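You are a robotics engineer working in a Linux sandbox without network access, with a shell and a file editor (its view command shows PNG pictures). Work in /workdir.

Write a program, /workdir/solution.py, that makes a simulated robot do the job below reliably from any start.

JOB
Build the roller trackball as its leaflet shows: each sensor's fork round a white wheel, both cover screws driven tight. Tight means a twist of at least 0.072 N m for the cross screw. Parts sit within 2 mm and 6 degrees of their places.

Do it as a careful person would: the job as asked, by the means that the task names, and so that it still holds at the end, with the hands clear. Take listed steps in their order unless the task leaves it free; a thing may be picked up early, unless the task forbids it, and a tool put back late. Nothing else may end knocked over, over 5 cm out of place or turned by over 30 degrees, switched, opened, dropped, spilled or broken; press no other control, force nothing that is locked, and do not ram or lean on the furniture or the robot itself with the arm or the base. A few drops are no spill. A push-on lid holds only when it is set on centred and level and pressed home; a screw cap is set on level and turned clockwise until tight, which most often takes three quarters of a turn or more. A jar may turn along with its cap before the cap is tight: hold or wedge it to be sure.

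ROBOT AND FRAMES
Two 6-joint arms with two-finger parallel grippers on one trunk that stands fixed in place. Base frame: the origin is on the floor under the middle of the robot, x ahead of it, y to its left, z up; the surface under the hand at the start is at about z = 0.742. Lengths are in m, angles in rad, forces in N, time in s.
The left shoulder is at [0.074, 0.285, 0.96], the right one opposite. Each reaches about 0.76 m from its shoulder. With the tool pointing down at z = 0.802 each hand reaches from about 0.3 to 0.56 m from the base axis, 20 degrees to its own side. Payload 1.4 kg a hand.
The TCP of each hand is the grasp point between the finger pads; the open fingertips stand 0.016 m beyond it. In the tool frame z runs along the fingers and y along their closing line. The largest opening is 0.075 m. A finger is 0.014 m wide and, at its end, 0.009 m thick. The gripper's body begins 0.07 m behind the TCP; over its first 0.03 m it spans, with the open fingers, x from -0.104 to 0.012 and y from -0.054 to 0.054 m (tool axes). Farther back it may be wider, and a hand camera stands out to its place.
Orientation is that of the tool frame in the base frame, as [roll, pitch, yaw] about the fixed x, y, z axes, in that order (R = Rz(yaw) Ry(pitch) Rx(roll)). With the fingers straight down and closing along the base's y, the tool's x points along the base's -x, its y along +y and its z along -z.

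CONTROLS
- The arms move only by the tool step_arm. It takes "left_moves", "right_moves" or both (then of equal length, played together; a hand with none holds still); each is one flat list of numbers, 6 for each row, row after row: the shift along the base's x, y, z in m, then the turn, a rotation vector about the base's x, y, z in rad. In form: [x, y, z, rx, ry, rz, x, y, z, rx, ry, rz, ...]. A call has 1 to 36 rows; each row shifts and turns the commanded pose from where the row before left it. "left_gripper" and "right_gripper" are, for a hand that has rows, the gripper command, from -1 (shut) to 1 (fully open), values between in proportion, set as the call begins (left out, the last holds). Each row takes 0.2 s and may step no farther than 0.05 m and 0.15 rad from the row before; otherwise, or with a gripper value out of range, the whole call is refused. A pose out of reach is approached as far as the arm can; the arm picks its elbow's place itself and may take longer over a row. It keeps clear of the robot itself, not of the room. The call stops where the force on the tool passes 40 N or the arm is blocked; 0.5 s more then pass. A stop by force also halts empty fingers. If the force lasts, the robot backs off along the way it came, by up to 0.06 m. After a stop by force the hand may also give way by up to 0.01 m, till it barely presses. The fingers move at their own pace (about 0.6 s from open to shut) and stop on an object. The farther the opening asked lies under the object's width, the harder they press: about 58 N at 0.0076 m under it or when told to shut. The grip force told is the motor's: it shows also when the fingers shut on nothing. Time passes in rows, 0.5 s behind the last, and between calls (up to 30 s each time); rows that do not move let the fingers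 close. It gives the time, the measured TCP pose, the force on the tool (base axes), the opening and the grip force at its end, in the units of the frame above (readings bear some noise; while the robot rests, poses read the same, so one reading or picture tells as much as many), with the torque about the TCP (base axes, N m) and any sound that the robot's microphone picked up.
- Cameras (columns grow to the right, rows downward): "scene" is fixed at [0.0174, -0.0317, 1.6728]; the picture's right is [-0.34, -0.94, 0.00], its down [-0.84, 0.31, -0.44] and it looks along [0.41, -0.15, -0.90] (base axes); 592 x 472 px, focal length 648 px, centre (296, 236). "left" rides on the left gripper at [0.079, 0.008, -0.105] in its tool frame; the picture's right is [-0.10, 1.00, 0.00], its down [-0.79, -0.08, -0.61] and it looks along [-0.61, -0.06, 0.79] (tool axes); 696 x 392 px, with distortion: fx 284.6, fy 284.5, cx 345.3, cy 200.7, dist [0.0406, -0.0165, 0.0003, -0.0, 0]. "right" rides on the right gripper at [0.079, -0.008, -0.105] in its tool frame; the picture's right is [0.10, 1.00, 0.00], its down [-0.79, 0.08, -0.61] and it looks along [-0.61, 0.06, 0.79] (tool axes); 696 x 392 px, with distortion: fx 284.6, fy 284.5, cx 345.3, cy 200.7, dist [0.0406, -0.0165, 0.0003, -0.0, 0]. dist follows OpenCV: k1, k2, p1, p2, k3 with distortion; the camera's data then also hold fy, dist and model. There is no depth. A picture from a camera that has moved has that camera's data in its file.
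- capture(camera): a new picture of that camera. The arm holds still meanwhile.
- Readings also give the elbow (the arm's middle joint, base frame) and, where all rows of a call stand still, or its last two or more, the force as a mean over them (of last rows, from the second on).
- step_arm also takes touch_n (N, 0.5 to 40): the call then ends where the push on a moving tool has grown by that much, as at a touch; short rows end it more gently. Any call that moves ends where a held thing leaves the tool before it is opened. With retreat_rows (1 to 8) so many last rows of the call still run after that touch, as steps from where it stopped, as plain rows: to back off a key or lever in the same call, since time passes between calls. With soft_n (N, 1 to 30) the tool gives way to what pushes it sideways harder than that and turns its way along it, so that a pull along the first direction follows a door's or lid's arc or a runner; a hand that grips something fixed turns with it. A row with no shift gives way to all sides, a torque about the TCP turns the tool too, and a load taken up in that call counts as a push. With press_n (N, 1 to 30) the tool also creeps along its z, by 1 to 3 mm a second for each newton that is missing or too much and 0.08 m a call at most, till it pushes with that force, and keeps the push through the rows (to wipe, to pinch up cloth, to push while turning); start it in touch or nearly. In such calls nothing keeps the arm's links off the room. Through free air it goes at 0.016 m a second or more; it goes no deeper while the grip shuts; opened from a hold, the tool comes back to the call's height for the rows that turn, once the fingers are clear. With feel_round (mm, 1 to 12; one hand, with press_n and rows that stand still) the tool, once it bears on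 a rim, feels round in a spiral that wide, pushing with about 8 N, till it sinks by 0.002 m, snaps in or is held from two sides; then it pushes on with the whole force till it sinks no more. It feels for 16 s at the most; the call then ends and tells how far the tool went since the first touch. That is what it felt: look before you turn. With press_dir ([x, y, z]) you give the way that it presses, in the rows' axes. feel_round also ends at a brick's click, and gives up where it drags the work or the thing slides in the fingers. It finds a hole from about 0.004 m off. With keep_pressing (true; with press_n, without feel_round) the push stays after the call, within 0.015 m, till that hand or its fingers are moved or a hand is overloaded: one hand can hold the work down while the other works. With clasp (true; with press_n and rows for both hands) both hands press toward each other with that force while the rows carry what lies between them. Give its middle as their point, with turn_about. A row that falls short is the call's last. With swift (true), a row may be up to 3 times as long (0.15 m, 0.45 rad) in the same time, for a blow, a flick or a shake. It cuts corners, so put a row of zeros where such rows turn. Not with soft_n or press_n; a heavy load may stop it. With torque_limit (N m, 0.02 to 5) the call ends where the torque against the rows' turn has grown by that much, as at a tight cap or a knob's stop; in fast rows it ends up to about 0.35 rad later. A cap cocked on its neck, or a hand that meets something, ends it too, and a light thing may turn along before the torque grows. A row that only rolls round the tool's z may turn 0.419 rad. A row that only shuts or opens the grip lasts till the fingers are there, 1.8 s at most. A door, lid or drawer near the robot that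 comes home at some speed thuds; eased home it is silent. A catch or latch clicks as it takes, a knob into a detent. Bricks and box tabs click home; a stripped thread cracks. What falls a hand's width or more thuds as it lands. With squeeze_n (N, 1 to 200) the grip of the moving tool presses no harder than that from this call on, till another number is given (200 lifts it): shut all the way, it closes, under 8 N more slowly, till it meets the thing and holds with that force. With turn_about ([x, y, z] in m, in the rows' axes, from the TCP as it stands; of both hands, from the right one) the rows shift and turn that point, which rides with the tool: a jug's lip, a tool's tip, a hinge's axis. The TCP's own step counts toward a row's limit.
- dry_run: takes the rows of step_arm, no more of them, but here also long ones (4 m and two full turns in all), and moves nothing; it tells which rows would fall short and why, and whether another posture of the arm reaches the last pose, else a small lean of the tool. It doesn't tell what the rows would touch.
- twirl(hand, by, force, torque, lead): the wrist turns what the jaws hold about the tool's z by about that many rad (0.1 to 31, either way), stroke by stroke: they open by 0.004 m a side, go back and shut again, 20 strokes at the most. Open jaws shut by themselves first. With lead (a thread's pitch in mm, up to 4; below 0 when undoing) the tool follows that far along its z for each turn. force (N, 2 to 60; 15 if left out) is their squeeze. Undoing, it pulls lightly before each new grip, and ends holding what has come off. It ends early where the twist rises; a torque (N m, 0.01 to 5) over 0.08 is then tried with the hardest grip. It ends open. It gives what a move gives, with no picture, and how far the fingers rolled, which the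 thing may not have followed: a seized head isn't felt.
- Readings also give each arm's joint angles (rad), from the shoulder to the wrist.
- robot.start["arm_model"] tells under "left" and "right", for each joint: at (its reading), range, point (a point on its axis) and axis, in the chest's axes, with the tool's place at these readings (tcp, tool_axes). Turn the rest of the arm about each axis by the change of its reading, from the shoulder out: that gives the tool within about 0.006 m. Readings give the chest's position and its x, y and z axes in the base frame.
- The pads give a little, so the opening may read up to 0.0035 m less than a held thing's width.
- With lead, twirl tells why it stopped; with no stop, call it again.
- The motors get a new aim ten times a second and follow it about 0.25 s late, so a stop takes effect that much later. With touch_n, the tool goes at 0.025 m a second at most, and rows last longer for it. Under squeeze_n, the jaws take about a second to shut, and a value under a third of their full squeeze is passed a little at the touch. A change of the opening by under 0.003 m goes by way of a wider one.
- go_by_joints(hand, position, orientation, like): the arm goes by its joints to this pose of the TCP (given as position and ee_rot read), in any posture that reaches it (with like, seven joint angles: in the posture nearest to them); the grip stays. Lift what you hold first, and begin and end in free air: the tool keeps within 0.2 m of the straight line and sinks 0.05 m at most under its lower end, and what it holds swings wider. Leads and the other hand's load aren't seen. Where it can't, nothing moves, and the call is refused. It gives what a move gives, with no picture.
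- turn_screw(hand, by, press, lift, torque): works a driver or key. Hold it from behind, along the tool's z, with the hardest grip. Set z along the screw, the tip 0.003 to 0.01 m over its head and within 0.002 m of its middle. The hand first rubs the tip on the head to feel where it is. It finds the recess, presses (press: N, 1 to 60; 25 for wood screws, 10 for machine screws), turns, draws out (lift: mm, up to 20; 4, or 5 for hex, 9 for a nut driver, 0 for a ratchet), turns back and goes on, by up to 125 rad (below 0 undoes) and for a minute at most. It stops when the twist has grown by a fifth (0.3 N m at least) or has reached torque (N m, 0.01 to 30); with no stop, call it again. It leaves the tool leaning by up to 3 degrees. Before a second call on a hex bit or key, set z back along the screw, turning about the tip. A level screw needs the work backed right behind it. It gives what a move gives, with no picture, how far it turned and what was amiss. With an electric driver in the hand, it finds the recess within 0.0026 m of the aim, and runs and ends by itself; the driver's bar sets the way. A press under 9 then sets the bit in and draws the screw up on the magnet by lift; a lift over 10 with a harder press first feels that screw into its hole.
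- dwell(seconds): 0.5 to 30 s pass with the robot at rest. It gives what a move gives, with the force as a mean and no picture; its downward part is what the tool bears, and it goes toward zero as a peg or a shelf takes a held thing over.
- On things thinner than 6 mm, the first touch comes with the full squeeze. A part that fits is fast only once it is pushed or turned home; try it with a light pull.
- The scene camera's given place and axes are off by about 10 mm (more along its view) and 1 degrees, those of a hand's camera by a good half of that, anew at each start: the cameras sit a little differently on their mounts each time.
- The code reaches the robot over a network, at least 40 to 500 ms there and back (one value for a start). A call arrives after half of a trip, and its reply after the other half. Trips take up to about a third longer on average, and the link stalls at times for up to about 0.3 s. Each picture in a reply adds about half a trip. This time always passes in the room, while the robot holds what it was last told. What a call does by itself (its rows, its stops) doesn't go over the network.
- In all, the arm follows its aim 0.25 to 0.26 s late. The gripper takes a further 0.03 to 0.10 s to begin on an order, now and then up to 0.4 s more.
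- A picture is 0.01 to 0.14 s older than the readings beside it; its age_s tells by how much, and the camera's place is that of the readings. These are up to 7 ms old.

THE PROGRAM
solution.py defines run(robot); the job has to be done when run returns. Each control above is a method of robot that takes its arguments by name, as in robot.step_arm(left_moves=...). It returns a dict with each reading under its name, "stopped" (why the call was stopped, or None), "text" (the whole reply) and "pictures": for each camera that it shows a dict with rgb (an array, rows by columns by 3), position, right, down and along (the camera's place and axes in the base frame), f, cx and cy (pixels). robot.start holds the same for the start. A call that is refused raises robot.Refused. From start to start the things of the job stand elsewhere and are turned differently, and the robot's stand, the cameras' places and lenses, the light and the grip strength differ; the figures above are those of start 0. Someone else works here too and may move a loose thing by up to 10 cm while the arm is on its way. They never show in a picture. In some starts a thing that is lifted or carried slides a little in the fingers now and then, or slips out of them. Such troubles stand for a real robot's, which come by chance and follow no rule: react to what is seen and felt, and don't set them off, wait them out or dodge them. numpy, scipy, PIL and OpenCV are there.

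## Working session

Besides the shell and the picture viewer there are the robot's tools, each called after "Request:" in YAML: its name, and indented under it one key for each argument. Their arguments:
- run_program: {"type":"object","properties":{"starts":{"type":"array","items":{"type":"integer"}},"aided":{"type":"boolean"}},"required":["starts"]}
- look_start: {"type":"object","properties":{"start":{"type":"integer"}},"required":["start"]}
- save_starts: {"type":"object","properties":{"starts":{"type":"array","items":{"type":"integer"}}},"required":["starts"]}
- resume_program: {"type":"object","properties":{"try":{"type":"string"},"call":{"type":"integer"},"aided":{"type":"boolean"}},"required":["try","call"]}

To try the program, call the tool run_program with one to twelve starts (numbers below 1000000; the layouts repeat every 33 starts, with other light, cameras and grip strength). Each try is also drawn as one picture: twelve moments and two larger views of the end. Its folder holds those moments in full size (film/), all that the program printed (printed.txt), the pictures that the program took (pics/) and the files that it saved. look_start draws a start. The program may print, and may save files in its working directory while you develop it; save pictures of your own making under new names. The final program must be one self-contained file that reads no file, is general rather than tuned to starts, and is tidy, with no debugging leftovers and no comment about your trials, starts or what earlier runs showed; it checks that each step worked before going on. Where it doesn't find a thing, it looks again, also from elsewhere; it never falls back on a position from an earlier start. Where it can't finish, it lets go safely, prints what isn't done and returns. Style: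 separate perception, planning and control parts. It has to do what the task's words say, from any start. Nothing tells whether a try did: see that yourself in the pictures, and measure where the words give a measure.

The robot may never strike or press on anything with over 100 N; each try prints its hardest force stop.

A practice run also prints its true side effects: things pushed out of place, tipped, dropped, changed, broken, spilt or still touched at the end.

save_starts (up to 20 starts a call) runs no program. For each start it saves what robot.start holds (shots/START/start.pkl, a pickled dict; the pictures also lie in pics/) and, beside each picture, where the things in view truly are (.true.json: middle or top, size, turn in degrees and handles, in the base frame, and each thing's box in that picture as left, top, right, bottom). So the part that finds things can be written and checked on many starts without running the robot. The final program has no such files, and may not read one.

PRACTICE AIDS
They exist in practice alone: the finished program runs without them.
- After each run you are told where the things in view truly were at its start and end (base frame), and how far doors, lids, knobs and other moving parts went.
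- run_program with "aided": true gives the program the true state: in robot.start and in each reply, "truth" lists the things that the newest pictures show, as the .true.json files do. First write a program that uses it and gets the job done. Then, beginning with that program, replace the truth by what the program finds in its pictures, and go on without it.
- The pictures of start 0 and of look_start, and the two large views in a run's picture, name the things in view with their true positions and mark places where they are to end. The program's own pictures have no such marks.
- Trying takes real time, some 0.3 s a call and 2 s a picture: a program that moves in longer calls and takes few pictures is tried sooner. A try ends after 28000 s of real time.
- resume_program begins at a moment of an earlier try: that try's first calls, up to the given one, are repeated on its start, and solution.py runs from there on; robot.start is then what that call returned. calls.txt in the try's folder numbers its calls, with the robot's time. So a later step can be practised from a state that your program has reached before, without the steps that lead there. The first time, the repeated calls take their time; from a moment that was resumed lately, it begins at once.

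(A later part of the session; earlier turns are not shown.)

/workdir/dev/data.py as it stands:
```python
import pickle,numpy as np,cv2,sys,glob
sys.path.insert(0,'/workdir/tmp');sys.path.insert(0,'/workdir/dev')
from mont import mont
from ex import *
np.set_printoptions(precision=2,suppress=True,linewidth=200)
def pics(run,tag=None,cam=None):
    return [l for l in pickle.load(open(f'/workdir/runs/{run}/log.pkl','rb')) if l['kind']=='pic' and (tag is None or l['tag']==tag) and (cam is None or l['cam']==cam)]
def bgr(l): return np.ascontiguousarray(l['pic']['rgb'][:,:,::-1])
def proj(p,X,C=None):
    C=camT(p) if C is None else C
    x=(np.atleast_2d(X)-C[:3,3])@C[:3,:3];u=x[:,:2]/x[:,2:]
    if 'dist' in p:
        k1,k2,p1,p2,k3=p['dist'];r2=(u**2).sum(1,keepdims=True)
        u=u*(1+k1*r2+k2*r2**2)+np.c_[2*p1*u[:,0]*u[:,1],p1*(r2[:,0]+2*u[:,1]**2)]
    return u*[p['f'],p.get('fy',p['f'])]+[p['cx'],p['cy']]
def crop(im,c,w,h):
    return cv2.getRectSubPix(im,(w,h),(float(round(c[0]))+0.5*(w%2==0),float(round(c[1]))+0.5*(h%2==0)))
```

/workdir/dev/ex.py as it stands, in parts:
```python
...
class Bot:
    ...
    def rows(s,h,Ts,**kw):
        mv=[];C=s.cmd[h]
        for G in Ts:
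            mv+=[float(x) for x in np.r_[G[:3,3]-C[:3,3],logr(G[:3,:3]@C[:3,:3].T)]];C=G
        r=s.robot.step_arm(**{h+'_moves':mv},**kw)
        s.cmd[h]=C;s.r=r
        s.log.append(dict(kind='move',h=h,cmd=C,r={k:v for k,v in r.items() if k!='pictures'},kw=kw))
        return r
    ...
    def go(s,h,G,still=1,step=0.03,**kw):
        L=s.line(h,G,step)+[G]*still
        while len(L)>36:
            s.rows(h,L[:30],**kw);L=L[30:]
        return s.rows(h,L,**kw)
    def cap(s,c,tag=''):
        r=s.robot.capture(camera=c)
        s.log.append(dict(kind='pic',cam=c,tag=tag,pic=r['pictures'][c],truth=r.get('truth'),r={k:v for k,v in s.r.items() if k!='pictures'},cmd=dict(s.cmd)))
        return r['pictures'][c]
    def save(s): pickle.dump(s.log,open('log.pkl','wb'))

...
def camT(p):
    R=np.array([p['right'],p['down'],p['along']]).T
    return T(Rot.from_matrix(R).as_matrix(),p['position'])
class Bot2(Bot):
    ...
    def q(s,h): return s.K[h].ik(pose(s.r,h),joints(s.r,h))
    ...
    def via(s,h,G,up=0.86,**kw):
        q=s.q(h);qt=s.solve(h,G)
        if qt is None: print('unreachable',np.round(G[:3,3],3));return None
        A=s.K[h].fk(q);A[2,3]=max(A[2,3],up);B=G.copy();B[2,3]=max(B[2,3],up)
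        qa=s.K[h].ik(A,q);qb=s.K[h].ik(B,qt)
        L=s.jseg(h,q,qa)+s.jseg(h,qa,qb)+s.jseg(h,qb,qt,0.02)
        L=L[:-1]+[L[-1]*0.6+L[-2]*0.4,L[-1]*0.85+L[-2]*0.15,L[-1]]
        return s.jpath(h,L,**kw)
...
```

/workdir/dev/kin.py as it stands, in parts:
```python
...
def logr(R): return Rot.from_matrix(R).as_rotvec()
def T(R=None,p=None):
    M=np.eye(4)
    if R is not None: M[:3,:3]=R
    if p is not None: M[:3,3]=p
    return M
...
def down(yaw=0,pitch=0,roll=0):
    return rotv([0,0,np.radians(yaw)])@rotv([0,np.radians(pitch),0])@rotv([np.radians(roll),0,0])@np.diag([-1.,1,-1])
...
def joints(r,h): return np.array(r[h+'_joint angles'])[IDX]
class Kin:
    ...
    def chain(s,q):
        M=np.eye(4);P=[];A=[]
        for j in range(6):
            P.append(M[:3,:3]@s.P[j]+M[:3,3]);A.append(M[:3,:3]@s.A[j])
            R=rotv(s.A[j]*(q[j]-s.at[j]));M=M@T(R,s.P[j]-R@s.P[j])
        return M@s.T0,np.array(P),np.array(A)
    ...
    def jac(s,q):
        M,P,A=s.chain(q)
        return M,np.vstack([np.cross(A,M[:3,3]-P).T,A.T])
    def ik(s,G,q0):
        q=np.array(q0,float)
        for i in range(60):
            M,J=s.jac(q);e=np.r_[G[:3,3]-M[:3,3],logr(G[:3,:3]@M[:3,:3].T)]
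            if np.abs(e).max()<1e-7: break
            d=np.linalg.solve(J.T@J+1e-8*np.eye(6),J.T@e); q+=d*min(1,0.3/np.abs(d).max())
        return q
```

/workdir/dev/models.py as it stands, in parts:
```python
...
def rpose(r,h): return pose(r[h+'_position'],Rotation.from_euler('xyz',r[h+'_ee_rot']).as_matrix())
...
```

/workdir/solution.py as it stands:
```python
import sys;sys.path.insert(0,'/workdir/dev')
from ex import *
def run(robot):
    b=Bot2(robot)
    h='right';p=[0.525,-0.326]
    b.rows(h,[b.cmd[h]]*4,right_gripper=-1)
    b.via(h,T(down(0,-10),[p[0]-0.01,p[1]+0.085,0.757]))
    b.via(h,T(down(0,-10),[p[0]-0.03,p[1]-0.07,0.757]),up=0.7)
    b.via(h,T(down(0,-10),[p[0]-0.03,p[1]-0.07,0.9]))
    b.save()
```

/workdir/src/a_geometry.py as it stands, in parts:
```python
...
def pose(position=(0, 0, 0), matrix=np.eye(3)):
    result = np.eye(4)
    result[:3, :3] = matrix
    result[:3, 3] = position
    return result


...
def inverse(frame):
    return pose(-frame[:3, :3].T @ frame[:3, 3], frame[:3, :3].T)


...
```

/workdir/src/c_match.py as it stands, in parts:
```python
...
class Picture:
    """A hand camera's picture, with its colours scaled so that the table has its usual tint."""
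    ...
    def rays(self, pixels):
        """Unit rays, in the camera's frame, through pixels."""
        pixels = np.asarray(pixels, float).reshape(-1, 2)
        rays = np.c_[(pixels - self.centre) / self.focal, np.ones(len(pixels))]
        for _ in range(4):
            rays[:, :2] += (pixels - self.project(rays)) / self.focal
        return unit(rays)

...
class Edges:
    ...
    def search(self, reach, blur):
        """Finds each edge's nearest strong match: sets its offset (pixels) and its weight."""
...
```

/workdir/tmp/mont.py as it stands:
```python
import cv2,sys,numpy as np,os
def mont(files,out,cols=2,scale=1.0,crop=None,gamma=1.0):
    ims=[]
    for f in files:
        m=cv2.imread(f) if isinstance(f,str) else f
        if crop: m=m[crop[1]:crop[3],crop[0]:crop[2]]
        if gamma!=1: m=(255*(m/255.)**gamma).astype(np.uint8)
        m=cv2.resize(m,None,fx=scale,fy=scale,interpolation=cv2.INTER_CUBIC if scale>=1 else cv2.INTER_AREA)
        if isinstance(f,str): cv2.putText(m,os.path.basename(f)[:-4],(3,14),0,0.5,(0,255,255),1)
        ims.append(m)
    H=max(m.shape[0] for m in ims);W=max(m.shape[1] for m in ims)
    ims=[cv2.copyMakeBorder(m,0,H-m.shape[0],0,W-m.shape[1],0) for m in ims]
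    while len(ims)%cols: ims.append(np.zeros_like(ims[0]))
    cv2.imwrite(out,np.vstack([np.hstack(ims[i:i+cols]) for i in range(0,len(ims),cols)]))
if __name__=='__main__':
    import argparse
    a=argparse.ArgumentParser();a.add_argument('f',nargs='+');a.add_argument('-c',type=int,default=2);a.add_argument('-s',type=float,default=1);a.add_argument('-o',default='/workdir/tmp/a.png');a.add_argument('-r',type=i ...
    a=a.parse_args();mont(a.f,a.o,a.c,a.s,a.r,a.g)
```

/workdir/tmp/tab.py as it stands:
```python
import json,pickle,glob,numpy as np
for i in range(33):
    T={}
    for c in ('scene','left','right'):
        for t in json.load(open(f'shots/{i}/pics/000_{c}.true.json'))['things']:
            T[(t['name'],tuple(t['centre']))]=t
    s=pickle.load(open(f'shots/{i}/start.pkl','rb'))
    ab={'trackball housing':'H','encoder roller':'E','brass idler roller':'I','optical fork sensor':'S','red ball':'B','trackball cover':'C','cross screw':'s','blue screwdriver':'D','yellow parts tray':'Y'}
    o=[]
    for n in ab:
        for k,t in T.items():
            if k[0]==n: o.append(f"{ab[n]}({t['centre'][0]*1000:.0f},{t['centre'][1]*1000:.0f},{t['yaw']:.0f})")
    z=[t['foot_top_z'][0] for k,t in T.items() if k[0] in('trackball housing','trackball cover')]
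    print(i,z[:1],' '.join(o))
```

```bash
cd /workdir; cat > tmp/v2.py <<'E'
import sys;sys.path.insert(0,'/workdir/dev')
from cal_f import *
for run in('008_start11','008_start3','008_start0','008_start4'):
  for h in HANDS:
    L=pics(run,None,h);g=[cv2.cvtColor(bgr(l),cv2.COLOR_BGR2GRAY) for l in L]
    m=np.zeros_like(g[0]);m[5:150,10:-10]=255
    p0=cv2.goodFeaturesToTrack(g[0],40,0.03,8,mask=m)
    pic=Picture(L[0]['pic']);C=camT(L[0]['pic']);d=pic.rays(p0[:,0])@C[:3,:3].T;W=C[:3,3]+d*((.755-C[2,3])/d[:,2])[:,None]
    out=''
    for l,gi in zip(L[1:],g[1:]):
        p1,st,_=cv2.calcOpticalFlowPyrLK(g[0],gi,p0,None,winSize=(11,11),maxLevel=1)
        X=inverse(rpose(L[0]['r'],h))@C
        out+=f" | seen {np.median((p1-p0)[:,0],0)} cam {np.median(proj(l['pic'],W)-p0[:,0],0)} tcp {np.median(proj(l['pic'],W,rpose(l['r'],h)@X)-p0[:,0],0)}"
    print(out)
E
OMP_NUM_THREADS=1 python tmp/v2.py
```

```text
 | seen [-0.02  0.08] cam [-0.23 -0.08] tcp [ 0.19 -0.02] | seen [0.05 0.04] cam [-0.24  0.22] tcp [-0.06  0.18] | seen [0.01 0.08] cam [-0.21 -0.09] tcp [ 0.19 -0.02]
 | seen [-0.2  -0.25] cam [ 0.13 -0.35] tcp [ 0.11 -0.06] | seen [-0.16 -0.53] cam [-0.09 -0.04] tcp [-0.26 -0.11] | seen [-0.02 -0.56] cam [-0.15 -0.7 ] tcp [-0.13 -0.64]
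 | seen [0.04 0.1 ] cam [-0.14  0.39] tcp [ 0.12 -0.26] | seen [0.03 0.26] cam [-0.1   0.69] tcp [0.08 0.02] | seen [0.01 0.39] cam [-0.1   0.94] tcp [-0.08  0.25]
 | seen [-0.15  0.59] cam [-0.03  0.11] tcp [0.35 0.03] | seen [-0.19  1.1 ] cam [-0.31  0.43] tcp [0.45 0.26] | seen [-0.3   1.26] cam [-0.8   0.75] tcp [-0.17  0.85]
 | seen [-0.09 -0.01] cam [0.11 0.2 ] tcp [ 0.26 -0.01] | seen [-0.42  0.05] cam [ 0.26 -0.02] tcp [ 0.29 -0.22] | seen [-0.41 -0.05] cam [0.41 0.4 ] tcp [0.43 0.11]
 | seen [ 0.17 -0.28] cam [ 0.19 -0.33] tcp [ 0.17 -0.12] | seen [ 0.35 -0.47] cam [ 0.17 -0.52] tcp [ 0.14 -0.26] | seen [ 0.44 -0.69] cam [ 0.35 -0.67] tcp [ 0.31 -0.38]
 | seen [ 0.11 -0.22] cam [ 0.5  -0.15] tcp [ 0.58 -0.23] | seen [ 0.19 -0.27] cam [-0.22 -0.11] tcp [ 0.33 -0.33] | seen [ 0.2  -0.36] cam [ 0.13 -0.11] tcp [ 0.6  -0.42]
 | seen [-0.02  0.01] cam [ 0.2  -0.11] tcp [ 0.3  -0.24] | seen [-0.01 -0.02] cam [ 0.11 -0.08] tcp [0.18 0.03] | seen [-0.01 -0.07] cam [ 0.22 -0.12] tcp [ 0.33 -0.07]
```

```bash
cd /workdir; cat > tmp/v2.py <<'E'
import sys;sys.path.insert(0,'/workdir/dev')
from data import *
K=Kin(pickle.load(open('/workdir/shots/0/start.pkl','rb')),'right')
for run in('005_start0','005_start1'):
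  L=[l for l in pickle.load(open(f'/workdir/runs/{run}/log.pkl','rb')) if l['kind']=='move'][5:]
  Q=np.array([K.ik(pose(l['r'],'right'),joints(l['r'],'right')) for l in L]);C=np.array([K.ik(l['cmd'],q) for l,q in zip(L,Q)])
  tau=np.array([K.jac(q)[1].T@np.r_[l['r']['right_force'],l['r']['right_moment']] for l,q in zip(L,Q)])
  for j in range(6):
    A=np.c_[(C-Q)[:,j],np.ones(len(Q))];x=np.linalg.lstsq(A,tau[:,j],rcond=None)[0]
    print(j,x,(tau[:,j]-A@x).std().round(3),tau[:,j].std().round(3),np.percentile((C-Q)[:,j]*1000,[2,98]))
E
OMP_NUM_THREADS=1 python tmp/v2.py; cat runs/006_start0/solution.py
```

```text
0 [-13.73  -0.01] 0.174 0.181 [-12.25   8.45]
1 [-4.2  -0.01] 0.21 0.215 [-31.68  21.96]
2 [-44.02   0.14] 0.297 0.393 [-17.99  12.34]
3 [-4.32  0.11] 0.269 0.271 [-13.86  15.61]
4 [-1.83  0.  ] 0.092 0.093 [-15.32  16.93]
5 [-2.04 -0.01] 0.036 0.038 [-19.34  12.86]
0 [-7.5  -0.02] 0.175 0.177 [-6.03  7.92]
1 [-0.96  0.02] 0.222 0.222 [-27.99  21.68]
2 [-33.35   0.17] 0.301 0.4 [-16.92  14.37]
3 [-12.78   0.14] 0.244 0.269 [-16.92  14.92]
4 [-1.65  0.02] 0.094 0.094 [-14.78  12.72]
5 [-2.48 -0.01] 0.037 0.04 [-14.77  15.4 ]
import sys;sys.path.insert(0,'/workdir/dev')
from ex import *
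def run(robot):
    b=Bot(robot);h='right';K=b.K[h]
    b.go('left',T(down(),[0.3,0.35,0.96]))
    b.go(h,T(down(),[0.35,-0.15,0.86]))
    q0=K.ik(b.cmd[h],joints(b.r,h))
    rng=np.random.default_rng(0)
    band=np.array([8,24,13,14,14,14])*1e-3
    variant=int(round(robot.start['left_position'][1]*1e4))
    if variant==312:
        for n in (1,2,4,8):
            for k in range(14):
                s=np.array([1,1,1,-1,1,1])
                d=rng.uniform(-1,1,6)*0.004*(k>=4)
                b.rows(h,[K.fk(q0-s*(band+0.02))]*2)
                a=q0-s*(band+0.02);c=q0+d+s*band
                b.rows(h,[K.fk(a+(c-a)*i/n) for i in range(1,n+1)]);b.log[-1].update(n=n,want=q0+d)
    else:
        for w in (1,2):
          for amp in (0.8,1.0,1.2,1.4,1.7,2.0):
            for k in range(10):
                s=1 if (k//5)%2 else -1
                q=K.ik(pose(b.r,h),joints(b.r,h))
                b.rows(h,[K.fk(q+s*band*amp)]*w+[K.fk(q)]);b.log[-1].update(w=w,amp=amp,s=s,q=q)
    b.save()
```

```bash
cd /workdir; python tmp/tab.py | cut -c1-260
```

```text
0 [0.742] H(252,-121,-170) E(455,3,-85) E(460,-48,-85) I(459,-99,-85) S(405,-294,-95) S(455,-341,134) B(501,-164,95) C(275,-279,-102) s(435,-148,95) s(439,-190,95) D(285,-5,-8) Y(348,-402,75)
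1 [0.742] H(244,-144,-12) E(410,21,-88) E(411,-30,-88) I(407,-81,-88) S(296,-361,156) S(345,-303,-42) B(445,-149,92) C(203,-291,180) s(380,-128,92) s(381,-170,92) D(244,-8,-19)
2 [0.742] H(385,-73,-168) E(565,-12,-93) E(563,-63,-93) I(554,-113,-93) S(544,-339,-63) S(423,-369,-156) B(587,-183,87) C(370,-238,172) s(524,-158,87) s(522,-200,87) D(407,72,10) Y(314,-364,73)
3 [0.742] H(227,-23,165) E(418,128,-88) E(420,77,-88) I(416,26,-88) S(431,-201,50) S(331,-58,172) B(455,-41,92) C(261,-181,-106) s(390,-21,92) s(392,-63,92) D(247,123,9)
4 [0.742] H(375,-88,4) E(512,114,-86) E(515,63,-86) I(513,12,-86) S(269,-303,30) S(515,-226,1) B(554,-54,94) C(381,-235,-92) s(488,-37,94) s(491,-78,94) Y(311,-368,123)
5 [0.742] H(321,-67,17) E(526,83,-89) E(527,32,-89) I(523,-19,-89) S(454,-176,133) S(480,-218,-64) B(560,-87,91) C(326,-235,-95) s(497,-108,91) D(330,74,-22) Y(305,-370,119)
6 [0.742] H(336,-6,-96) E(522,118,-97) E(516,67,-97) I(505,17,-96) S(597,-134,19) S(479,-245,92) B(533,-55,84) C(321,-186,-177) s(472,-26,84) s(467,-67,84) D(331,139,16) Y(330,-322,107)
7 [0.742] H(297,-7,-177) E(507,133,-81) E(515,83,-81) I(517,31,-81) S(518,-137,-39) S(337,-252,-87) B(564,-30,99) C(361,-157,-167) s(497,-19,99) s(504,-60,99) D(329,98,5) Y(453,-329,122)
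8 [0.742] H(375,-112,80) E(511,3,-85) E(516,-48,-85) I(515,-99,-85) S(425,-228,44) S(473,-258,13) B(557,-164,95) C(297,-277,10) s(495,-190,95) D(328,18,5) Y(454,-393,83)
9 [0.742] H(364,-132,-180) E(523,-22,-91) E(522,-73,-91) I(515,-124,-91) S(471,-323,10) S(561,-308,146) B(550,-193,89) C(343,-284,-75) s(486,-170,89) s(485,-212,89) D(338,6,16)
10 [0.742] H(298,-96,95) E(482,-14,-96) E(477,-65,-96) I(466,-115,-96) S(450,-265,101) S(425,-338,-49) B(495,-187,84) C(288,-243,-92) s(434,-159,84) s(430,-201,84) D(284,43,-8)
11 [0.742] H(525,-326,118) E(537,23,-96) E(531,-28,-96) I(520,-78,-96) S(341,-16,-149) S(318,-71,-42) B(542,-137,-101) C(393,-175,-90) s(487,-121,84) s(482,-163,84) D(389,121,-5) Y(318,-316,106)
12 [0.742] H(265,-109,-91) E(404,-45,-90) E(404,-96,-90) I(398,-147,-90) S(301,-289,-68) S(312,-348,-19) B(434,-216,90) C(206,-267,78) s(370,-194,90) s(370,-236,90) D(287,33,9)
13 [0.742] H(301,-74,-154) E(483,111,-89) E(484,60,-89) I(479,9,-89) S(451,-321,-109) S(463,-259,4) B(516,-59,91) C(265,-234,-103) s(451,-38,91) s(452,-80,91) Y(305,-365,87)
14 [0.742] H(369,-85,97) E(555,8,-92) E(554,-43,-92) I(546,-94,-92) S(464,-133,134) S(611,-256,-114) B(580,-164,88) C(347,-233,103) s(516,-140,88) s(515,-181,88) D(378,27,1) Y(484,-300,121)
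15 [0.742] H(386,-14,-91) E(527,63,-91) E(526,12,-91) I(519,-39,-91) S(543,136,39) S(563,-272,56) B(553,-108,89) C(367,-194,-93) s(490,-85,89) s(489,-127,89) D(337,92,-2)
16 [0.742] H(253,-10,2) E(461,95,-88) E(463,44,-88) I(459,-7,-88) S(412,154,46) S(188,-134,-34) B(497,-74,92) C(320,-191,-87) s(432,-54,92) s(434,-96,92) D(283,110,16)
17 [0.742] H(363,-61,-83) E(564,39,-90) E(564,-12,-90) I(559,-63,-89) S(477,-110,-115) S(436,-391,-172) B(595,-131,91) C(378,-224,-67) s(531,-110,91) s(532,-152,91) D(388,39,0) Y(352,-343,87)
18 [0.742] H(313,-21,-112) E(529,118,-87) E(532,67,-87) I(528,15,-87) S(531,-197,153) S(431,-326,-177) B(568,-51,93) C(376,-171,-84) s(503,-32,93) s(505,-74,93) D(362,126,-9) Y(270,-309,96)
19 [0.742] H(313,-24,-1) E(508,106,-91) E(507,55,-91) I(500,5,-91) S(594,-120,7) S(607,-238,89) B(534,-65,89) C(453,-231,-135) s(471,-41,89) s(470,-83,89) Y(292,-293,70)
20 [0.742] H(318,-102,94) E(513,-20,-84) E(518,-71,-84) I(517,-122,-84) S(369,-440,109) S(541,-280,76) B(560,-187,96) C(337,-260,56) s(498,-213,96) D(339,25,0) Y(264,-390,83)
21 [0.742] H(304,-28,156) E(461,99,-87) E(464,48,-87) I(460,-3,-87) S(542,194,-127) S(533,-150,170) B(500,-69,93) C(317,-182,-89) s(435,-51,93) s(437,-93,93) D(296,106,-7)
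22 [0.742] H(276,-20,0) E(439,147,-92) E(437,96,-92) I(429,45,-92) S(330,-192,47) S(458,-236,-59) B(463,-24,88) C(215,-179,179) s(400,0,88) s(398,-42,88) D(241,110,-11)
23 [0.742] H(317,-24,-43) E(511,67,-82) E(518,17,-82) I(519,-35,-82) S(434,45,-159) S(424,-20,-161) B(563,-98,98) C(335,-201,92) s(497,-84,98) s(503,-126,98) D(334,103,5)
24 [0.742] H(226,-97,22) E(430,76,-90) E(430,25,-90) I(425,-26,-90) S(214,-256,-109) S(428,-166,-171) B(461,-94,90) C(365,-302,138) s(397,-72,90) s(397,-114,90) D(245,35,-12)
25 [0.742] H(336,-76,-66) E(563,69,-92) E(561,18,-92) I(553,-33,-92) S(441,-75,128) S(549,-330,-16) B(586,-102,-99) C(413,-232,-93) s(523,-78,88) s(521,-120,88) D(383,42,1)
26 [0.742] H(261,-7,98) E(479,61,-92) E(477,10,-92) I(469,-40,-92) S(365,-20,21) S(480,-331,106) B(502,-110,88) C(292,-179,-93) s(439,-86,88) s(437,-128,88) D(285,136,1) Y(370,-302,124)
27 [0.742] H(306,-23,118) E(524,32,-90) E(524,-19,-90) I(517,-70,-90) S(423,-93,13) S(442,40,-14) B(553,-138,90) C(362,-186,-95) s(489,-116,90) s(489,-158,90) D(388,124,-10) Y(310,-326,75)
28 [0.742] H(312,-23,-92) E(451,163,-87) E(454,113,-87) I(451,61,-87) S(512,-218,-133) S(526,-116,78) B(491,-5,93) C(324,-174,-110) s(425,13,93) s(428,-29,93) D(285,101,-4) Y(304,-301,85)
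29 [0.742] H(341,-11,82) E(527,167,-90) E(527,116,-90) I(521,65,-90) S(524,-204,140) S(498,-327,-174) B(556,-4,90) C(391,-159,174) s(492,19,90) s(492,-23,90) D(359,86,1) Y(287,-242,90)
30 [0.742] H(304,-57,-14) E(502,134,-89) E(503,83,-89) I(498,32,-89) S(448,-106,-59) S(263,-226,-125) B(535,-35,91) C(492,-225,-87) s(471,-15,91) s(471,-57,91) D(326,114,-25) Y(362,-296,95)
31 [0.742] H(330,-34,12) E(538,65,-96) E(532,14,-96) I(521,-36,-96) S(432,-70,-166) S(583,-204,-180) B(549,-108,84) C(354,-201,-91) s(488,-79,84) s(483,-121,84) D(348,98,3) Y(379,-324,73)
32 [0.742] H(335,-34,-84) E(507,117,-84) E(512,67,-84) I(512,15,-84) S(479,-148,-16) S(257,-153,-109) B(555,-49,96) C(350,-198,-92) s(489,-34,96) s(493,-76,96) D(337,70,-2) Y(368,-312,97)
```

```bash
cd /workdir; cat > solution.py <<'E'
import sys;sys.path.insert(0,'/workdir/dev')
from ex import *
np.set_printoptions(precision=1,suppress=True,linewidth=200)
def run(robot):
    b=Bot2(robot);h='right';K=b.K[h]
    def show(tag):
        r=b.r;q=b.q(h);c=K.ik(b.cmd[h],q);J=K.jac(q)[1]
        extra={k:v for k,v in r.items() if not k.startswith(('left','right_','chest','text','pictures','time','right joints')) and v}
        print(tag,r['time'],np.array(r['right_position'])*1000,'lag',(c-q)*1000,'F',r['right_force'],'tau',(J.T@np.r_[r['right_force'],r['right_moment']]).round(2).tolist(),extra)
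    b.rows(h,[b.cmd[h]]*4,right_gripper=-1)
    G=T(down(0,-10),[0.40,-0.33,0.775])
    b.via(h,G);show('above')
    for i in range(16):
        G=b.cmd[h].copy();G[2,3]-=0.004
        b.rows(h,[G]);show('d')
    for i in range(6):
        G=b.cmd[h].copy();G[1,3]+=0.005
        b.rows(h,[G]);show('y')
    for i in range(6):
        G=b.cmd[h].copy();G[2,3]+=0.012
        b.rows(h,[G]);show('u')
    G=T(down(0,-10),[0.40,-0.33,0.775]);b.via(h,G,up=0.8);show('above')
    G=b.cmd[h].copy();G[2,3]-=0.04
    b.go(h,G,step=0.004,still=0,touch_n=3);show('touch')
    b.cmd[h]=pose(b.r,h)
    b.rows(h,[b.cmd[h]]*2);show('still')
    b.rows(h,[b.cmd[h]]*8,press_n=8);show('press')
    b.rows(h,[b.cmd[h]]*2);show('still')
    G=b.cmd[h].copy();G[2,3]+=0.04
    b.go(h,G,step=0.01);show('up')
    G=T(down(0,-10),[0.35,-0.3,0.85])
    b.r=robot.go_by_joints(hand=h,position=[0.35,-0.3,0.85],orientation=Rot.from_matrix(G[:3,:3]).as_euler('xyz').tolist());b.cmd[h]=G;show('gbj')
    b.rows(h,[b.cmd[h]]*2);show('still')
    b.save()
E
```

```text
(no output)
```

Request:
run_program:
  starts: [3]

```text
start 3: the program ran to its end; ended at 41 s after 38 calls; force stops 0; side effects: none; picture: runs/010_start3/film.png
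truly, at the start (base frame, m): trackball housing middle [0.227, -0.023, 0.762], turned 165.0 degrees; encoder roller middle [0.418, 0.128, 0.76], turned -88.0 degrees; encoder roller middle [0.42, 0.077, 0.76], turned -88.0 degrees; brass idler roller middle [0.416, 0.026, 0.76], turned -88.0 degrees; optical fork sensor middle [0.431, -0.201, 0.756], turned 50.0 degrees; optical fork sensor middle [0.331, -0.058, 0.756], turned 172.0 degrees; red ball middle [0.455, -0.041, 0.775], turned 92.0 degrees; trackball cover middle [0.261, -0.181, 0.757], turned -106.0 degrees; cross screw middle [0.39, -0.021, 0.758], turned 92.0 degrees; cross screw middle [0.392, -0.063, 0.758], turned 92.0 degrees; blue screwdriver middle [0.247, 0.123, 0.757], turned 9.0 degrees; roller rest middle [0.428, 0.036, 0.751], turned -88.0 degrees; yellow plug middle [0.293, 0.231, 0.748], turned -90.0 degrees; blue plug middle [0.248, 0.231, 0.748], turned -90.0 degrees; red plug middle [0.203, 0.231, 0.748], turned -90.0 degrees; white trackball middle [0.333, -0.315, 0.76], turned 58.0 degrees
truly, at the end (base frame, m): trackball housing middle [0.227, -0.023, 0.762], turned 165.0 degrees; encoder roller middle [0.418, 0.128, 0.76], turned -88.0 degrees; encoder roller middle [0.42, 0.077, 0.76], turned -88.0 degrees; brass idler roller middle [0.416, 0.026, 0.76], turned -88.0 degrees; optical fork sensor middle [0.431, -0.201, 0.756], turned 50.0 degrees; optical fork sensor middle [0.331, -0.058, 0.756], turned 172.0 degrees; red ball middle [0.455, -0.041, 0.775], turned 92.0 degrees; trackball cover middle [0.261, -0.181, 0.757], turned -106.0 degrees; cross screw middle [0.39, -0.021, 0.758], turned 92.0 degrees; cross screw middle [0.392, -0.063, 0.758], turned 92.0 degrees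; white trackball middle [0.333, -0.315, 0.76], turned 58.0 degrees; yellow parts tray middle [0.333, -0.315, 0.75], turned 58.0 degrees; blue screwdriver middle [0.247, 0.123, 0.757], turned 9.0 degrees; roller rest middle [0.428, 0.036, 0.751], turned -88.0 degrees; yellow plug middle [0.293, 0.231, 0.748], turned -90.0 degrees; blue plug middle [0.248, 0.231, 0.748], turned -90.0 degrees
8   36.1] F [-5.8, -2.7, 35.0] tau [-1.04, -9.74, -3.18, 1.97, 0.81, -0.24] {}
y 23.8 [ 397.9 -325.3  751.5] lag [  29.2  129.7   47.2 -187.8  -84.4   44.9] F [-5.1, -2.6, 35.1] tau [-1.0, -9.92, -3.48, 1.79, 0.85, -0.25] {}
u 24.6 [ 399.8 -325.2  754.9] lag [  25.2  101.8   48.9 -152.4  -92.3   42.8] F [-4.5, -4.3, 30.9] tau [-1.51, -8.8, -3.2, 1.51, 1.1, -0.37] {}
u 25.4 [ 399.8 -325.4  755.8] lag [  25.4   71.9   40.3 -106.8  -93.    43. ] F [-2.2, -4.2, 23.0] tau [-1.43, -6.78, -2.9, 0.81, 0.99, -0.33] {}
u 26.2 [ 399.8 -325.2  756.5] lag [ 25.   41.2  31.9 -62.8 -92.9  42.5] F [-0.5, -5.5, 14.2] tau [-1.8, -4.38, -2.21, 0.25, 1.09, -0.38] {}
u 27.1 [ 399.6 -325.3  757.2] lag [ 25.4  12.9  19.1 -15.6 -92.5  42.9] F [2.3, -5.1, 8.3] tau [-1.66, -3.06, -2.38, -0.47, 1.0, -0.28] {}
u 27.9 [ 398.8 -317.7  758. ] lag [ 19.9 -13.5   6.2  24.5 -61.7  29.4] F [2.9, -1.6, -0.7] tau [-0.46, -0.39, -1.14, -0.74, 0.2, -0.09] {}
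u 28.7 [ 392.5 -304.8  765. ] lag [  8.  -21.6  -5.9  24.  -12.6  13.8] F [1.6, -1.1, -1.3] tau [-0.34, 0.06, -0.48, -0.43, 0.23, -0.08] {}
above 30.8 [ 396.3 -331.1  772.7] lag [  0.7  21.2   5.2 -12.4  -8.2  -4.7] F [0.9, -0.4, 0.9] tau [-0.14, -0.45, -0.54, -0.21, 0.07, 0.01] {}
touch 33.0 [ 398.6 -331.4  757.6] lag [  0.2  90.6  20.6 -94.9 -10.2  -5.3] F [-0.2, 0.7, 1.5] tau [0.24, -0.43, -0.15, 0.07, -0.11, 0.02] {'stopped': "stopped in row 8 (right hand): the force on the tool changed by as much as was asked; the commanded pose now lies on the row's line, as far along as the tool got", 'stopped in row 8 (right hand)': "the force on the tool changed by as much as was asked; the commanded pose now lies on the row's line, as far along as the tool got"}
still 34.0 [ 398.6 -331.4  757.6] lag [0. 0. 0. 0. 0. 0.] F [-0.3, -0.1, 1.9] tau [-0.02, -0.53, -0.19, 0.1, 0.02, -0.03] {}
press 36.2 [ 398.5 -331.3  757. ] lag [-0.3 -2.7  1.5 -0.8 -0.2 -0.3] F [-4.0, 0.0, 9.3] tau [-0.15, -2.09, 0.15, 1.09, 0.09, 0.01] {}
still 37.3 [ 398.6 -331.3  757. ] lag [-0.4 -3.   2.  -1.  -0.2 -0.3] F [-4.2, 0.5, 9.9] tau [0.03, -2.3, 0.08, 1.08, -0.02, 0.03] {}
up 39.1 [ 394.3 -330.3  769.3] lag [ -2.8 -78.9 -14.8  63.7  -1.6  -1.4] F [-0.7, 0.7, -1.0] tau [0.2, 0.41, 0.44, 0.12, -0.1, 0.04] {}
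gbj 40.2 [ 363.1 -302.1  853.3] lag [ 7.4 -2.6 17.5 28.5  5.5 17.6] F [0.8, 0.3, 1.0] tau [0.09, -0.45, -0.6, -0.28, -0.04, 0.01] {}
still 41.2 [ 356.9 -301.7  852.2] lag [ 7.3 -2.4 12.9  9.9  5.9 11.7] F [1.1, -0.2, 0.4] tau [-0.05, -0.26, -0.52, -0.3, 0.05, -0.02] {}
```

```bash
cd /workdir; head -24 runs/010_start3/printed.txt | cut -c1-200
```

```text
above 5.5 [ 398.8 -330.7  774.3] lag [  2.1  21.6  13.4 -16.4  -1.6  -4.3] F [0.7, -0.3, 1.5] tau [-0.11, -0.58, -0.55, -0.14, 0.05, 0.02] {}
d 6.3 [ 398.9 -330.   769.8] lag [  0.5  20.5  12.7 -14.7  -0.9  -5. ] F [-0.9, 0.0, 1.0] tau [-0.02, -0.09, 0.25, 0.28, -0.0, -0.01] {}
d 7.1 [ 398.4 -329.8  765.1] lag [ -0.   19.8  10.2 -12.5  -1.1  -5.4] F [0.2, -0.2, 1.4] tau [-0.09, -0.41, -0.26, 0.03, 0.07, 0.02] {}
d 8.0 [ 398.6 -329.6  761.5] lag [ -0.7  21.4   9.7 -12.6  -0.8  -4.1] F [0.4, -0.6, 1.4] tau [-0.2, -0.54, -0.44, -0.11, 0.1, -0.02] {}
d 8.8 [ 398.7 -329.9  758.2] lag [  0.2  23.4  10.3 -15.1  -1.   -5.2] F [-0.2, 0.3, 1.9] tau [0.09, -0.52, -0.2, 0.1, -0.05, 0.02] {}
d 9.6 [ 399.2 -330.4  757. ] lag [  1.7  32.7   9.3 -19.5  -0.   -2.8] F [-0.4, -0.2, 6.1] tau [-0.13, -1.9, -0.93, 0.08, 0.06, 0.04] {}
d 10.5 [ 399.3 -329.9  756.8] lag [  0.3  43.5  11.1 -32.1  -0.3  -4.2] F [-1.3, -1.3, 8.8] tau [-0.45, -2.51, -0.97, 0.38, 0.24, -0.09] {}
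d 11.3 [ 399.2 -330.3  756.6] lag [  0.4  54.9  11.9 -44.2  -2.4  -4.1] F [-2.3, -0.3, 11.5] tau [-0.18, -3.15, -0.98, 0.65, 0.09, -0.0] {}
d 12.1 [ 399.2 -330.1  756.3] lag [ -0.1  66.   12.8 -56.1  -2.5  -4.6] F [-3.1, -0.5, 14.6] tau [-0.27, -3.98, -1.18, 0.86, 0.11, -0.01] {}
d 12.9 [ 399.1 -330.6  756.1] lag [  1.3  77.6  13.3 -68.2  -2.3  -3.2] F [-3.8, -0.1, 18.3] tau [-0.14, -5.0, -1.5, 1.05, 0.03, -0.0] {}
d 13.8 [ 399.2 -330.3  755.8] lag [  0.3  87.3  16.6 -83.2  -2.6  -4.1] F [-3.9, 0.0, 21.5] tau [-0.12, -5.97, -1.97, 1.13, 0.09, -0.0] {}
d 14.6 [ 399.3 -330.1  755.5] lag [ -0.3  97.1  19.6 -98.1  -3.   -5.7] F [-5.6, -0.3, 24.8] tau [-0.27, -6.73, -1.88, 1.51, 0.12, -0.01] {}
d 15.4 [ 399.4 -330.6  755.3] lag [   1.4  106.4   24.1 -115.    -2.    -4. ] F [-5.7, 0.8, 27.5] tau [0.12, -7.51, -2.2, 1.64, -0.03, 0.02] {}
d 16.3 [ 399.4 -330.1  755. ] lag [  -0.1  115.5   28.5 -132.4   -2.5   -5.4] F [-6.5, -0.4, 30.9] tau [-0.34, -8.4, -2.41, 1.91, 0.17, -0.0] {}
d 17.1 [ 398.  -330.6  752.6] lag [   1.4  121.    27.4 -142.8   -2.8   -3.9] F [-6.4, 0.4, 31.5] tau [-0.1, -8.57, -2.46, 1.92, 0.08, 0.06] {}
d 17.9 [ 397.7 -330.   751.8] lag [   0.1  128.3   32.  -160.8   -2.3   -5.1] F [-7.4, 0.4, 34.9] tau [-0.08, -9.45, -2.58, 2.21, 0.06, 0.01] {}
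d 18.8 [ 397.7 -330.4  751.5] lag [   1.   138.2   34.8 -176.4   -2.4   -3.2] F [-7.2, 1.1, 37.2] tau [0.11, -10.16, -2.96, 2.27, -0.03, 0.09] {}
y 19.6 [ 397.7 -329.2  751.5] lag [  12.1  134.8   41.2 -183.7    0.3    8.8] F [-7.1, -0.2, 37.6] tau [-0.29, -10.32, -3.09, 2.27, 0.2, 0.01] {}
y 20.4 [ 398.  -328.2  751.3] lag [  16.1  131.6   46.1 -187.4  -14.    15.8] F [-7.4, -0.2, 36.7] tau [-0.3, -9.97, -2.79, 2.36, 0.2, -0.0] {}
y 21.3 [ 397.9 -327.4  751.3] lag [  18.6  130.7   47.3 -188.6  -33.    22.4] F [-5.5, -1.8, 36.6] tau [-0.77, -10.35, -3.61, 1.88, 0.49, -0.11] {}
y 22.1 [ 398.  -326.7  751.4] lag [  22.8  130.7   47.3 -187.9  -48.8   29.5] F [-5.2, -2.1, 35.4] tau [-0.79, -9.98, -3.49, 1.84, 0.58, -0.22] {}
y 22.9 [ 397.9 -326.1  751.5] lag [  25.4  129.8   48.3 -189.4  -68.8   36.1] F [-5.8, -2.7, 35.0] tau [-1.04, -9.74, -3.18, 1.97, 0.81, -0.24] {}
y 23.8 [ 397.9 -325.3  751.5] lag [  29.2  129.7   47.2 -187.8  -84.4   44.9] F [-5.1, -2.6, 35.1] tau [-1.0, -9.92, -3.48, 1.79, 0.85, -0.25] {}
u 24.6 [ 399.8 -325.2  754.9] lag [  25.2  101.8   48.9 -152.4  -92.3   42.8] F [-4.5, -4.3, 30.9] tau [-1.51, -8.8, -3.2, 1.51, 1.1, -0.37] {}
```

```bash
cd /workdir
cat > tmp/v2.py <<'E'
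import sys;sys.path.insert(0,'/workdir/dev')
from data import *
np.set_printoptions(precision=4)
st=pickle.load(open('/workdir/shots/0/start.pkl','rb'))
K=Kin(st,'right');M,P,A=K.chain(np.zeros(6));print(M,P,A,K.lim)
K2=Kin(st,'left');M,P,A=K2.chain(np.zeros(6));print(M,A)
for z in(0.76,0.8,0.9,0.93,0.945,0.96,0.975,0.99):
    out=[]
    for yaw in (0,60,90):
      ok=[]
      for r in np.arange(0.1,0.6,0.005):
        G=T(down(yaw),[0.06+r,-0.3,z]);q=K.ik(G,[0,0.6,1.5,1.0,1.57,0.0])
        if np.abs(K.fk(q)-G).max()<1e-4 and (q>K.lim[:,0]+0.02).all() and (q<K.lim[:,1]-0.02).all(): ok.append((r,q))
      out.append((round(float(ok[0][0]),3),round(float(ok[-1][0]),3),ok[-1][1][1:4].round(2).tolist()))
    print(z,out)
import json
for s in range(0,33,3):
    T_={}
    for f in glob.glob(f'shots/{s}/pics/*.true.json'):
        d=json.load(open(f));d=d if isinstance(d,list) else d.get('things',d)
        for t in d: T_[t['name']]=t
    print(s,[(n[:12],t['centre'][:2],t['yaw']) for n,t in T_.items() if 'leaf' in n or 'chart' in n or 'dome' in n or 'rest' in n])
E
OMP_NUM_THREADS=1 python tmp/v2.py | cut -c1-250
```

```text
[[ 1.     -0.0001  0.0001  0.0641]
 [-0.0001 -0.0001  1.     -0.1338]
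 [-0.0001 -1.     -0.0001  1.543 ]
 [ 0.      0.      0.      1.    ]] [[ 0.06   -0.3     0.9191]
 [ 0.08   -0.2999  0.96  ]
 [ 0.08   -0.2999  1.224 ]
 [ 0.02   -0.2999  1.4691]
 [-0.0195 -0.3     1.5431]
 [ 0.02   -0.2647  1.5431]] [[ 0.      0.      1.    ]
 [ 0.0001  1.      0.    ]
 [ 0.0001  1.     -0.    ]
 [ 0.0001  1.      0.    ]
 [ 1.     -0.0001 -0.0001]
 [ 0.0001  1.     -0.0001]] [[-2.5831  3.0194]
 [-1.5359  2.0595]
 [ 0.0349  3.0543]
 [-1.5359  1.5359]
 [ 0.0349  3.1067]
 [-2.0595  2.0595]]
[[ 1.     -0.      0.0001  0.0639]
 [ 0.0001 -0.0001 -1.      0.1337]
 [ 0.      1.     -0.0001  1.543 ]
 [ 0.      0.      0.      1.    ]] [[ 0.      0.     -1.    ]
 [ 0.      1.      0.    ]
 [ 0.      1.      0.    ]
 [ 0.      1.     -0.    ]
 [-1.     -0.     -0.0001]
 [-0.0001  1.      0.0001]]
0.76 [(0.1, 0.49, [1.44, 0.34, 1.36]), (0.1, 0.51, [1.42, 0.38, 1.34]), (0.1, 0.53, [1.39, 0.45, 1.3])]
0.8 [(0.1, 0.485, [1.35, 0.36, 1.42]), (0.1, 0.505, [1.34, 0.4, 1.41]), (0.1, 0.525, [1.31, 0.46, 1.38])]
0.9 [(0.1, 0.45, [1.02, 0.62, 1.5]), (0.1, 0.47, [1.02, 0.63, 1.5]), (0.1, 0.49, [1.0, 0.65, 1.48])]
0.93 [(0.1, 0.43, [0.89, 0.74, 1.51]), (0.1, 0.45, [0.89, 0.74, 1.51]), (0.1, 0.47, [0.88, 0.77, 1.5])]
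0.945 [(0.1, 0.415, [0.81, 0.84, 1.5]), (0.1, 0.435, [0.8, 0.84, 1.5]), (0.1, 0.46, [0.83, 0.8, 1.52])]
0.96 [(0.1, 0.4, [0.73, 0.91, 1.5]), (0.1, 0.42, [0.72, 0.92, 1.5]), (0.1, 0.445, [0.75, 0.88, 1.52])]
0.975 [(0.1, 0.385, [0.66, 0.97, 1.51]), (0.1, 0.405, [0.65, 0.97, 1.51]), (0.1, 0.425, [0.65, 0.99, 1.51])]
0.99 [(0.1, 0.36, [0.54, 1.1, 1.5]), (0.105, 0.38, [0.54, 1.1, 1.5]), (0.125, 0.405, [0.56, 1.07, 1.51])]
0 []
3 [('roller rest', [0.428, 0.036], -88.0)]
6 []
9 []
12 [('roller rest', [0.41, -0.138], -90.0)]
15 []
18 []
21 [('roller rest', [0.472, 0.007], -87.0)]
24 [('roller rest', [0.437, -0.016], -90.0), ('trackball le', [0.622, -0.146], -92.0)]
27 []
30 []
```

```bash
cd /workdir; cat > solution.py <<'E'
import sys;sys.path.insert(0,'/workdir/dev')
from ex import *
import re
def run(robot):
    b=Bot2(robot);h='right';K=b.K[h]
    b.go('left',T(down(),[0.2,0.55,0.96]))
    b.go(h,T(down(30),[0.36,-0.15,0.9]))
    out=[];first=True
    for z in(0.77,0.86,0.96):
      for y in(-0.2,-0.08,0.04):
        line=''
        for yaw,pitch in((-50,0),(0,0),(0,-25),(50,0),(50,-25),(100,0),(140,0)):
            G=T(down(yaw,pitch),[0.34,y,z]);C=b.cmd[h]
            mv=[float(x) for x in np.r_[G[:3,3]-C[:3,3],logr(G[:3,:3]@C[:3,:3].T)]]+[-0.007,0,0,0,0,0]*33
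            r=robot.dry_run(right_moves=mv)
            out.append((z,y,yaw,pitch,r['text']))
            if first: print(r);first=False
    pickle.dump(out,open('dry.pkl','wb'))
    b.cap('right');b.go('left',T(down(-170,-50),[0.35,0.35,1.0]))
E
```

```text
(no output)
```

Request:
run_program:
  starts: [3]

```text
start 3: the program ran to its end; ended at 16 s after 67 calls; force stops 0; side effects: none; picture: runs/011_start3/film.png
truly, at the start (base frame, m): trackball housing middle [0.227, -0.023, 0.762], turned 165.0 degrees; encoder roller middle [0.418, 0.128, 0.76], turned -88.0 degrees; encoder roller middle [0.42, 0.077, 0.76], turned -88.0 degrees; brass idler roller middle [0.416, 0.026, 0.76], turned -88.0 degrees; optical fork sensor middle [0.431, -0.201, 0.756], turned 50.0 degrees; optical fork sensor middle [0.331, -0.058, 0.756], turned 172.0 degrees; red ball middle [0.455, -0.041, 0.775], turned 92.0 degrees; trackball cover middle [0.261, -0.181, 0.757], turned -106.0 degrees; cross screw middle [0.39, -0.021, 0.758], turned 92.0 degrees; cross screw middle [0.392, -0.063, 0.758], turned 92.0 degrees; blue screwdriver middle [0.247, 0.123, 0.757], turned 9.0 degrees; roller rest middle [0.428, 0.036, 0.751], turned -88.0 degrees; yellow plug middle [0.293, 0.231, 0.748], turned -90.0 degrees; blue plug middle [0.248, 0.231, 0.748], turned -90.0 degrees; red plug middle [0.203, 0.231, 0.748], turned -90.0 degrees; white trackball middle [0.333, -0.315, 0.76], turned 58.0 degrees
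truly, at the end (base frame, m): trackball housing middle [0.227, -0.023, 0.762], turned 165.0 degrees; encoder roller middle [0.418, 0.128, 0.76], turned -88.0 degrees; encoder roller middle [0.42, 0.077, 0.76], turned -88.0 degrees; brass idler roller middle [0.416, 0.026, 0.76], turned -88.0 degrees; optical fork sensor middle [0.431, -0.201, 0.756], turned 50.0 degrees; optical fork sensor middle [0.331, -0.058, 0.756], turned 172.0 degrees; red ball middle [0.455, -0.041, 0.775], turned 92.0 degrees; trackball cover middle [0.261, -0.181, 0.757], turned -106.0 degrees; cross screw middle [0.39, -0.021, 0.758], turned 92.0 degrees; cross screw middle [0.392, -0.063, 0.758], turned 92.0 degrees; white trackball middle [0.333, -0.315, 0.76], turned 58.0 degrees; yellow parts tray middle [0.333, -0.315, 0.75], turned 58.0 degrees; roller rest middle [0.428, 0.036, 0.751], turned -88.0 degrees; trackball leaflet middle [0.634, -0.053, 0.875], turned -94.0 degrees; blue screwdriver middle [0.247, 0.123, 0.757], turned 9.0 degrees; blue plug middle [0.248, 0.231, 0.748], turned -90.0 degrees
{'stopped': None, 'text': "right hand would fall short: row 19, 20, 21, 22, 23, 24, 25, 26, 27, 28, 29, 30, 31, 32, 33, 34 (row 19: the arm would meet the robot's body; short by 0.004 m and 0.0 rad; no clear posture reaches the last pose from here)", 'right hand would fall short': "row 19, 20, 21, 22, 23, 24, 25, 26, 27, 28, 29, 30, 31, 32, 33, 34 (row 19: the arm would meet the robot's body; short by 0.004 m and 0.0 rad; no clear posture reaches the last pose from here)", 'pictures': {}}
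```

```bash
cd /workdir; python - <<'E'
import pickle,re
o=pickle.load(open('runs/011_start3/dry.pkl','rb'))
cur=None
for z,y,yaw,p,t in o:
    if (z,y)!=cur: print();print(z,y,end=': ');cur=(z,y)
    m=re.search(r'\(row (\d+): ([^;]*)',t)
    print(f"{yaw},{p}:"+(f"{340-7*(int(m[1])-2)}{'B' if 'body' in m[2] else '?'+m[2][:25]}" if m else 'ok'),end='  ')
E
```

```text
0.77 -0.2: -50,0:221B  0,0:186B  0,-25:312B  50,0:221B  50,-25:256B  100,0:242B  140,0:277B  
0.77 -0.08: -50,0:221B  0,0:179B  0,-25:312B  50,0:221B  50,-25:256B  100,0:242B  140,0:277B  
0.77 0.04: -50,0:221B  0,0:179B  0,-25:312B  50,0:221B  50,-25:256B  100,0:242B  140,0:277B  
0.86 -0.2: -50,0:207B  0,0:172B  0,-25:172B  50,0:207B  50,-25:214B  100,0:221B  140,0:221B  
0.86 -0.08: -50,0:207B  0,0:172B  0,-25:172B  50,0:207B  50,-25:207B  100,0:221B  140,0:221B  
0.86 0.04: -50,0:207B  0,0:172B  0,-25:172B  50,0:207B  50,-25:207B  100,0:221B  140,0:221B  
0.96 -0.2: -50,0:137B  0,0:116B  0,-25:116B  50,0:ok  50,-25:179B  100,0:ok  140,0:123B  
0.96 -0.08: -50,0:ok  0,0:ok  0,-25:ok  50,0:ok  50,-25:ok  100,0:ok  140,0:ok  
0.96 0.04: -50,0:151?joint 6 at its end (1 is   0,0:347?joint 4 at its end (1 is   0,-25:123B  50,0:347?joint 4 at its end (1 is   50,-25:ok  100,0:347?joint 4 at its end (1 is   140,0:ok  
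```

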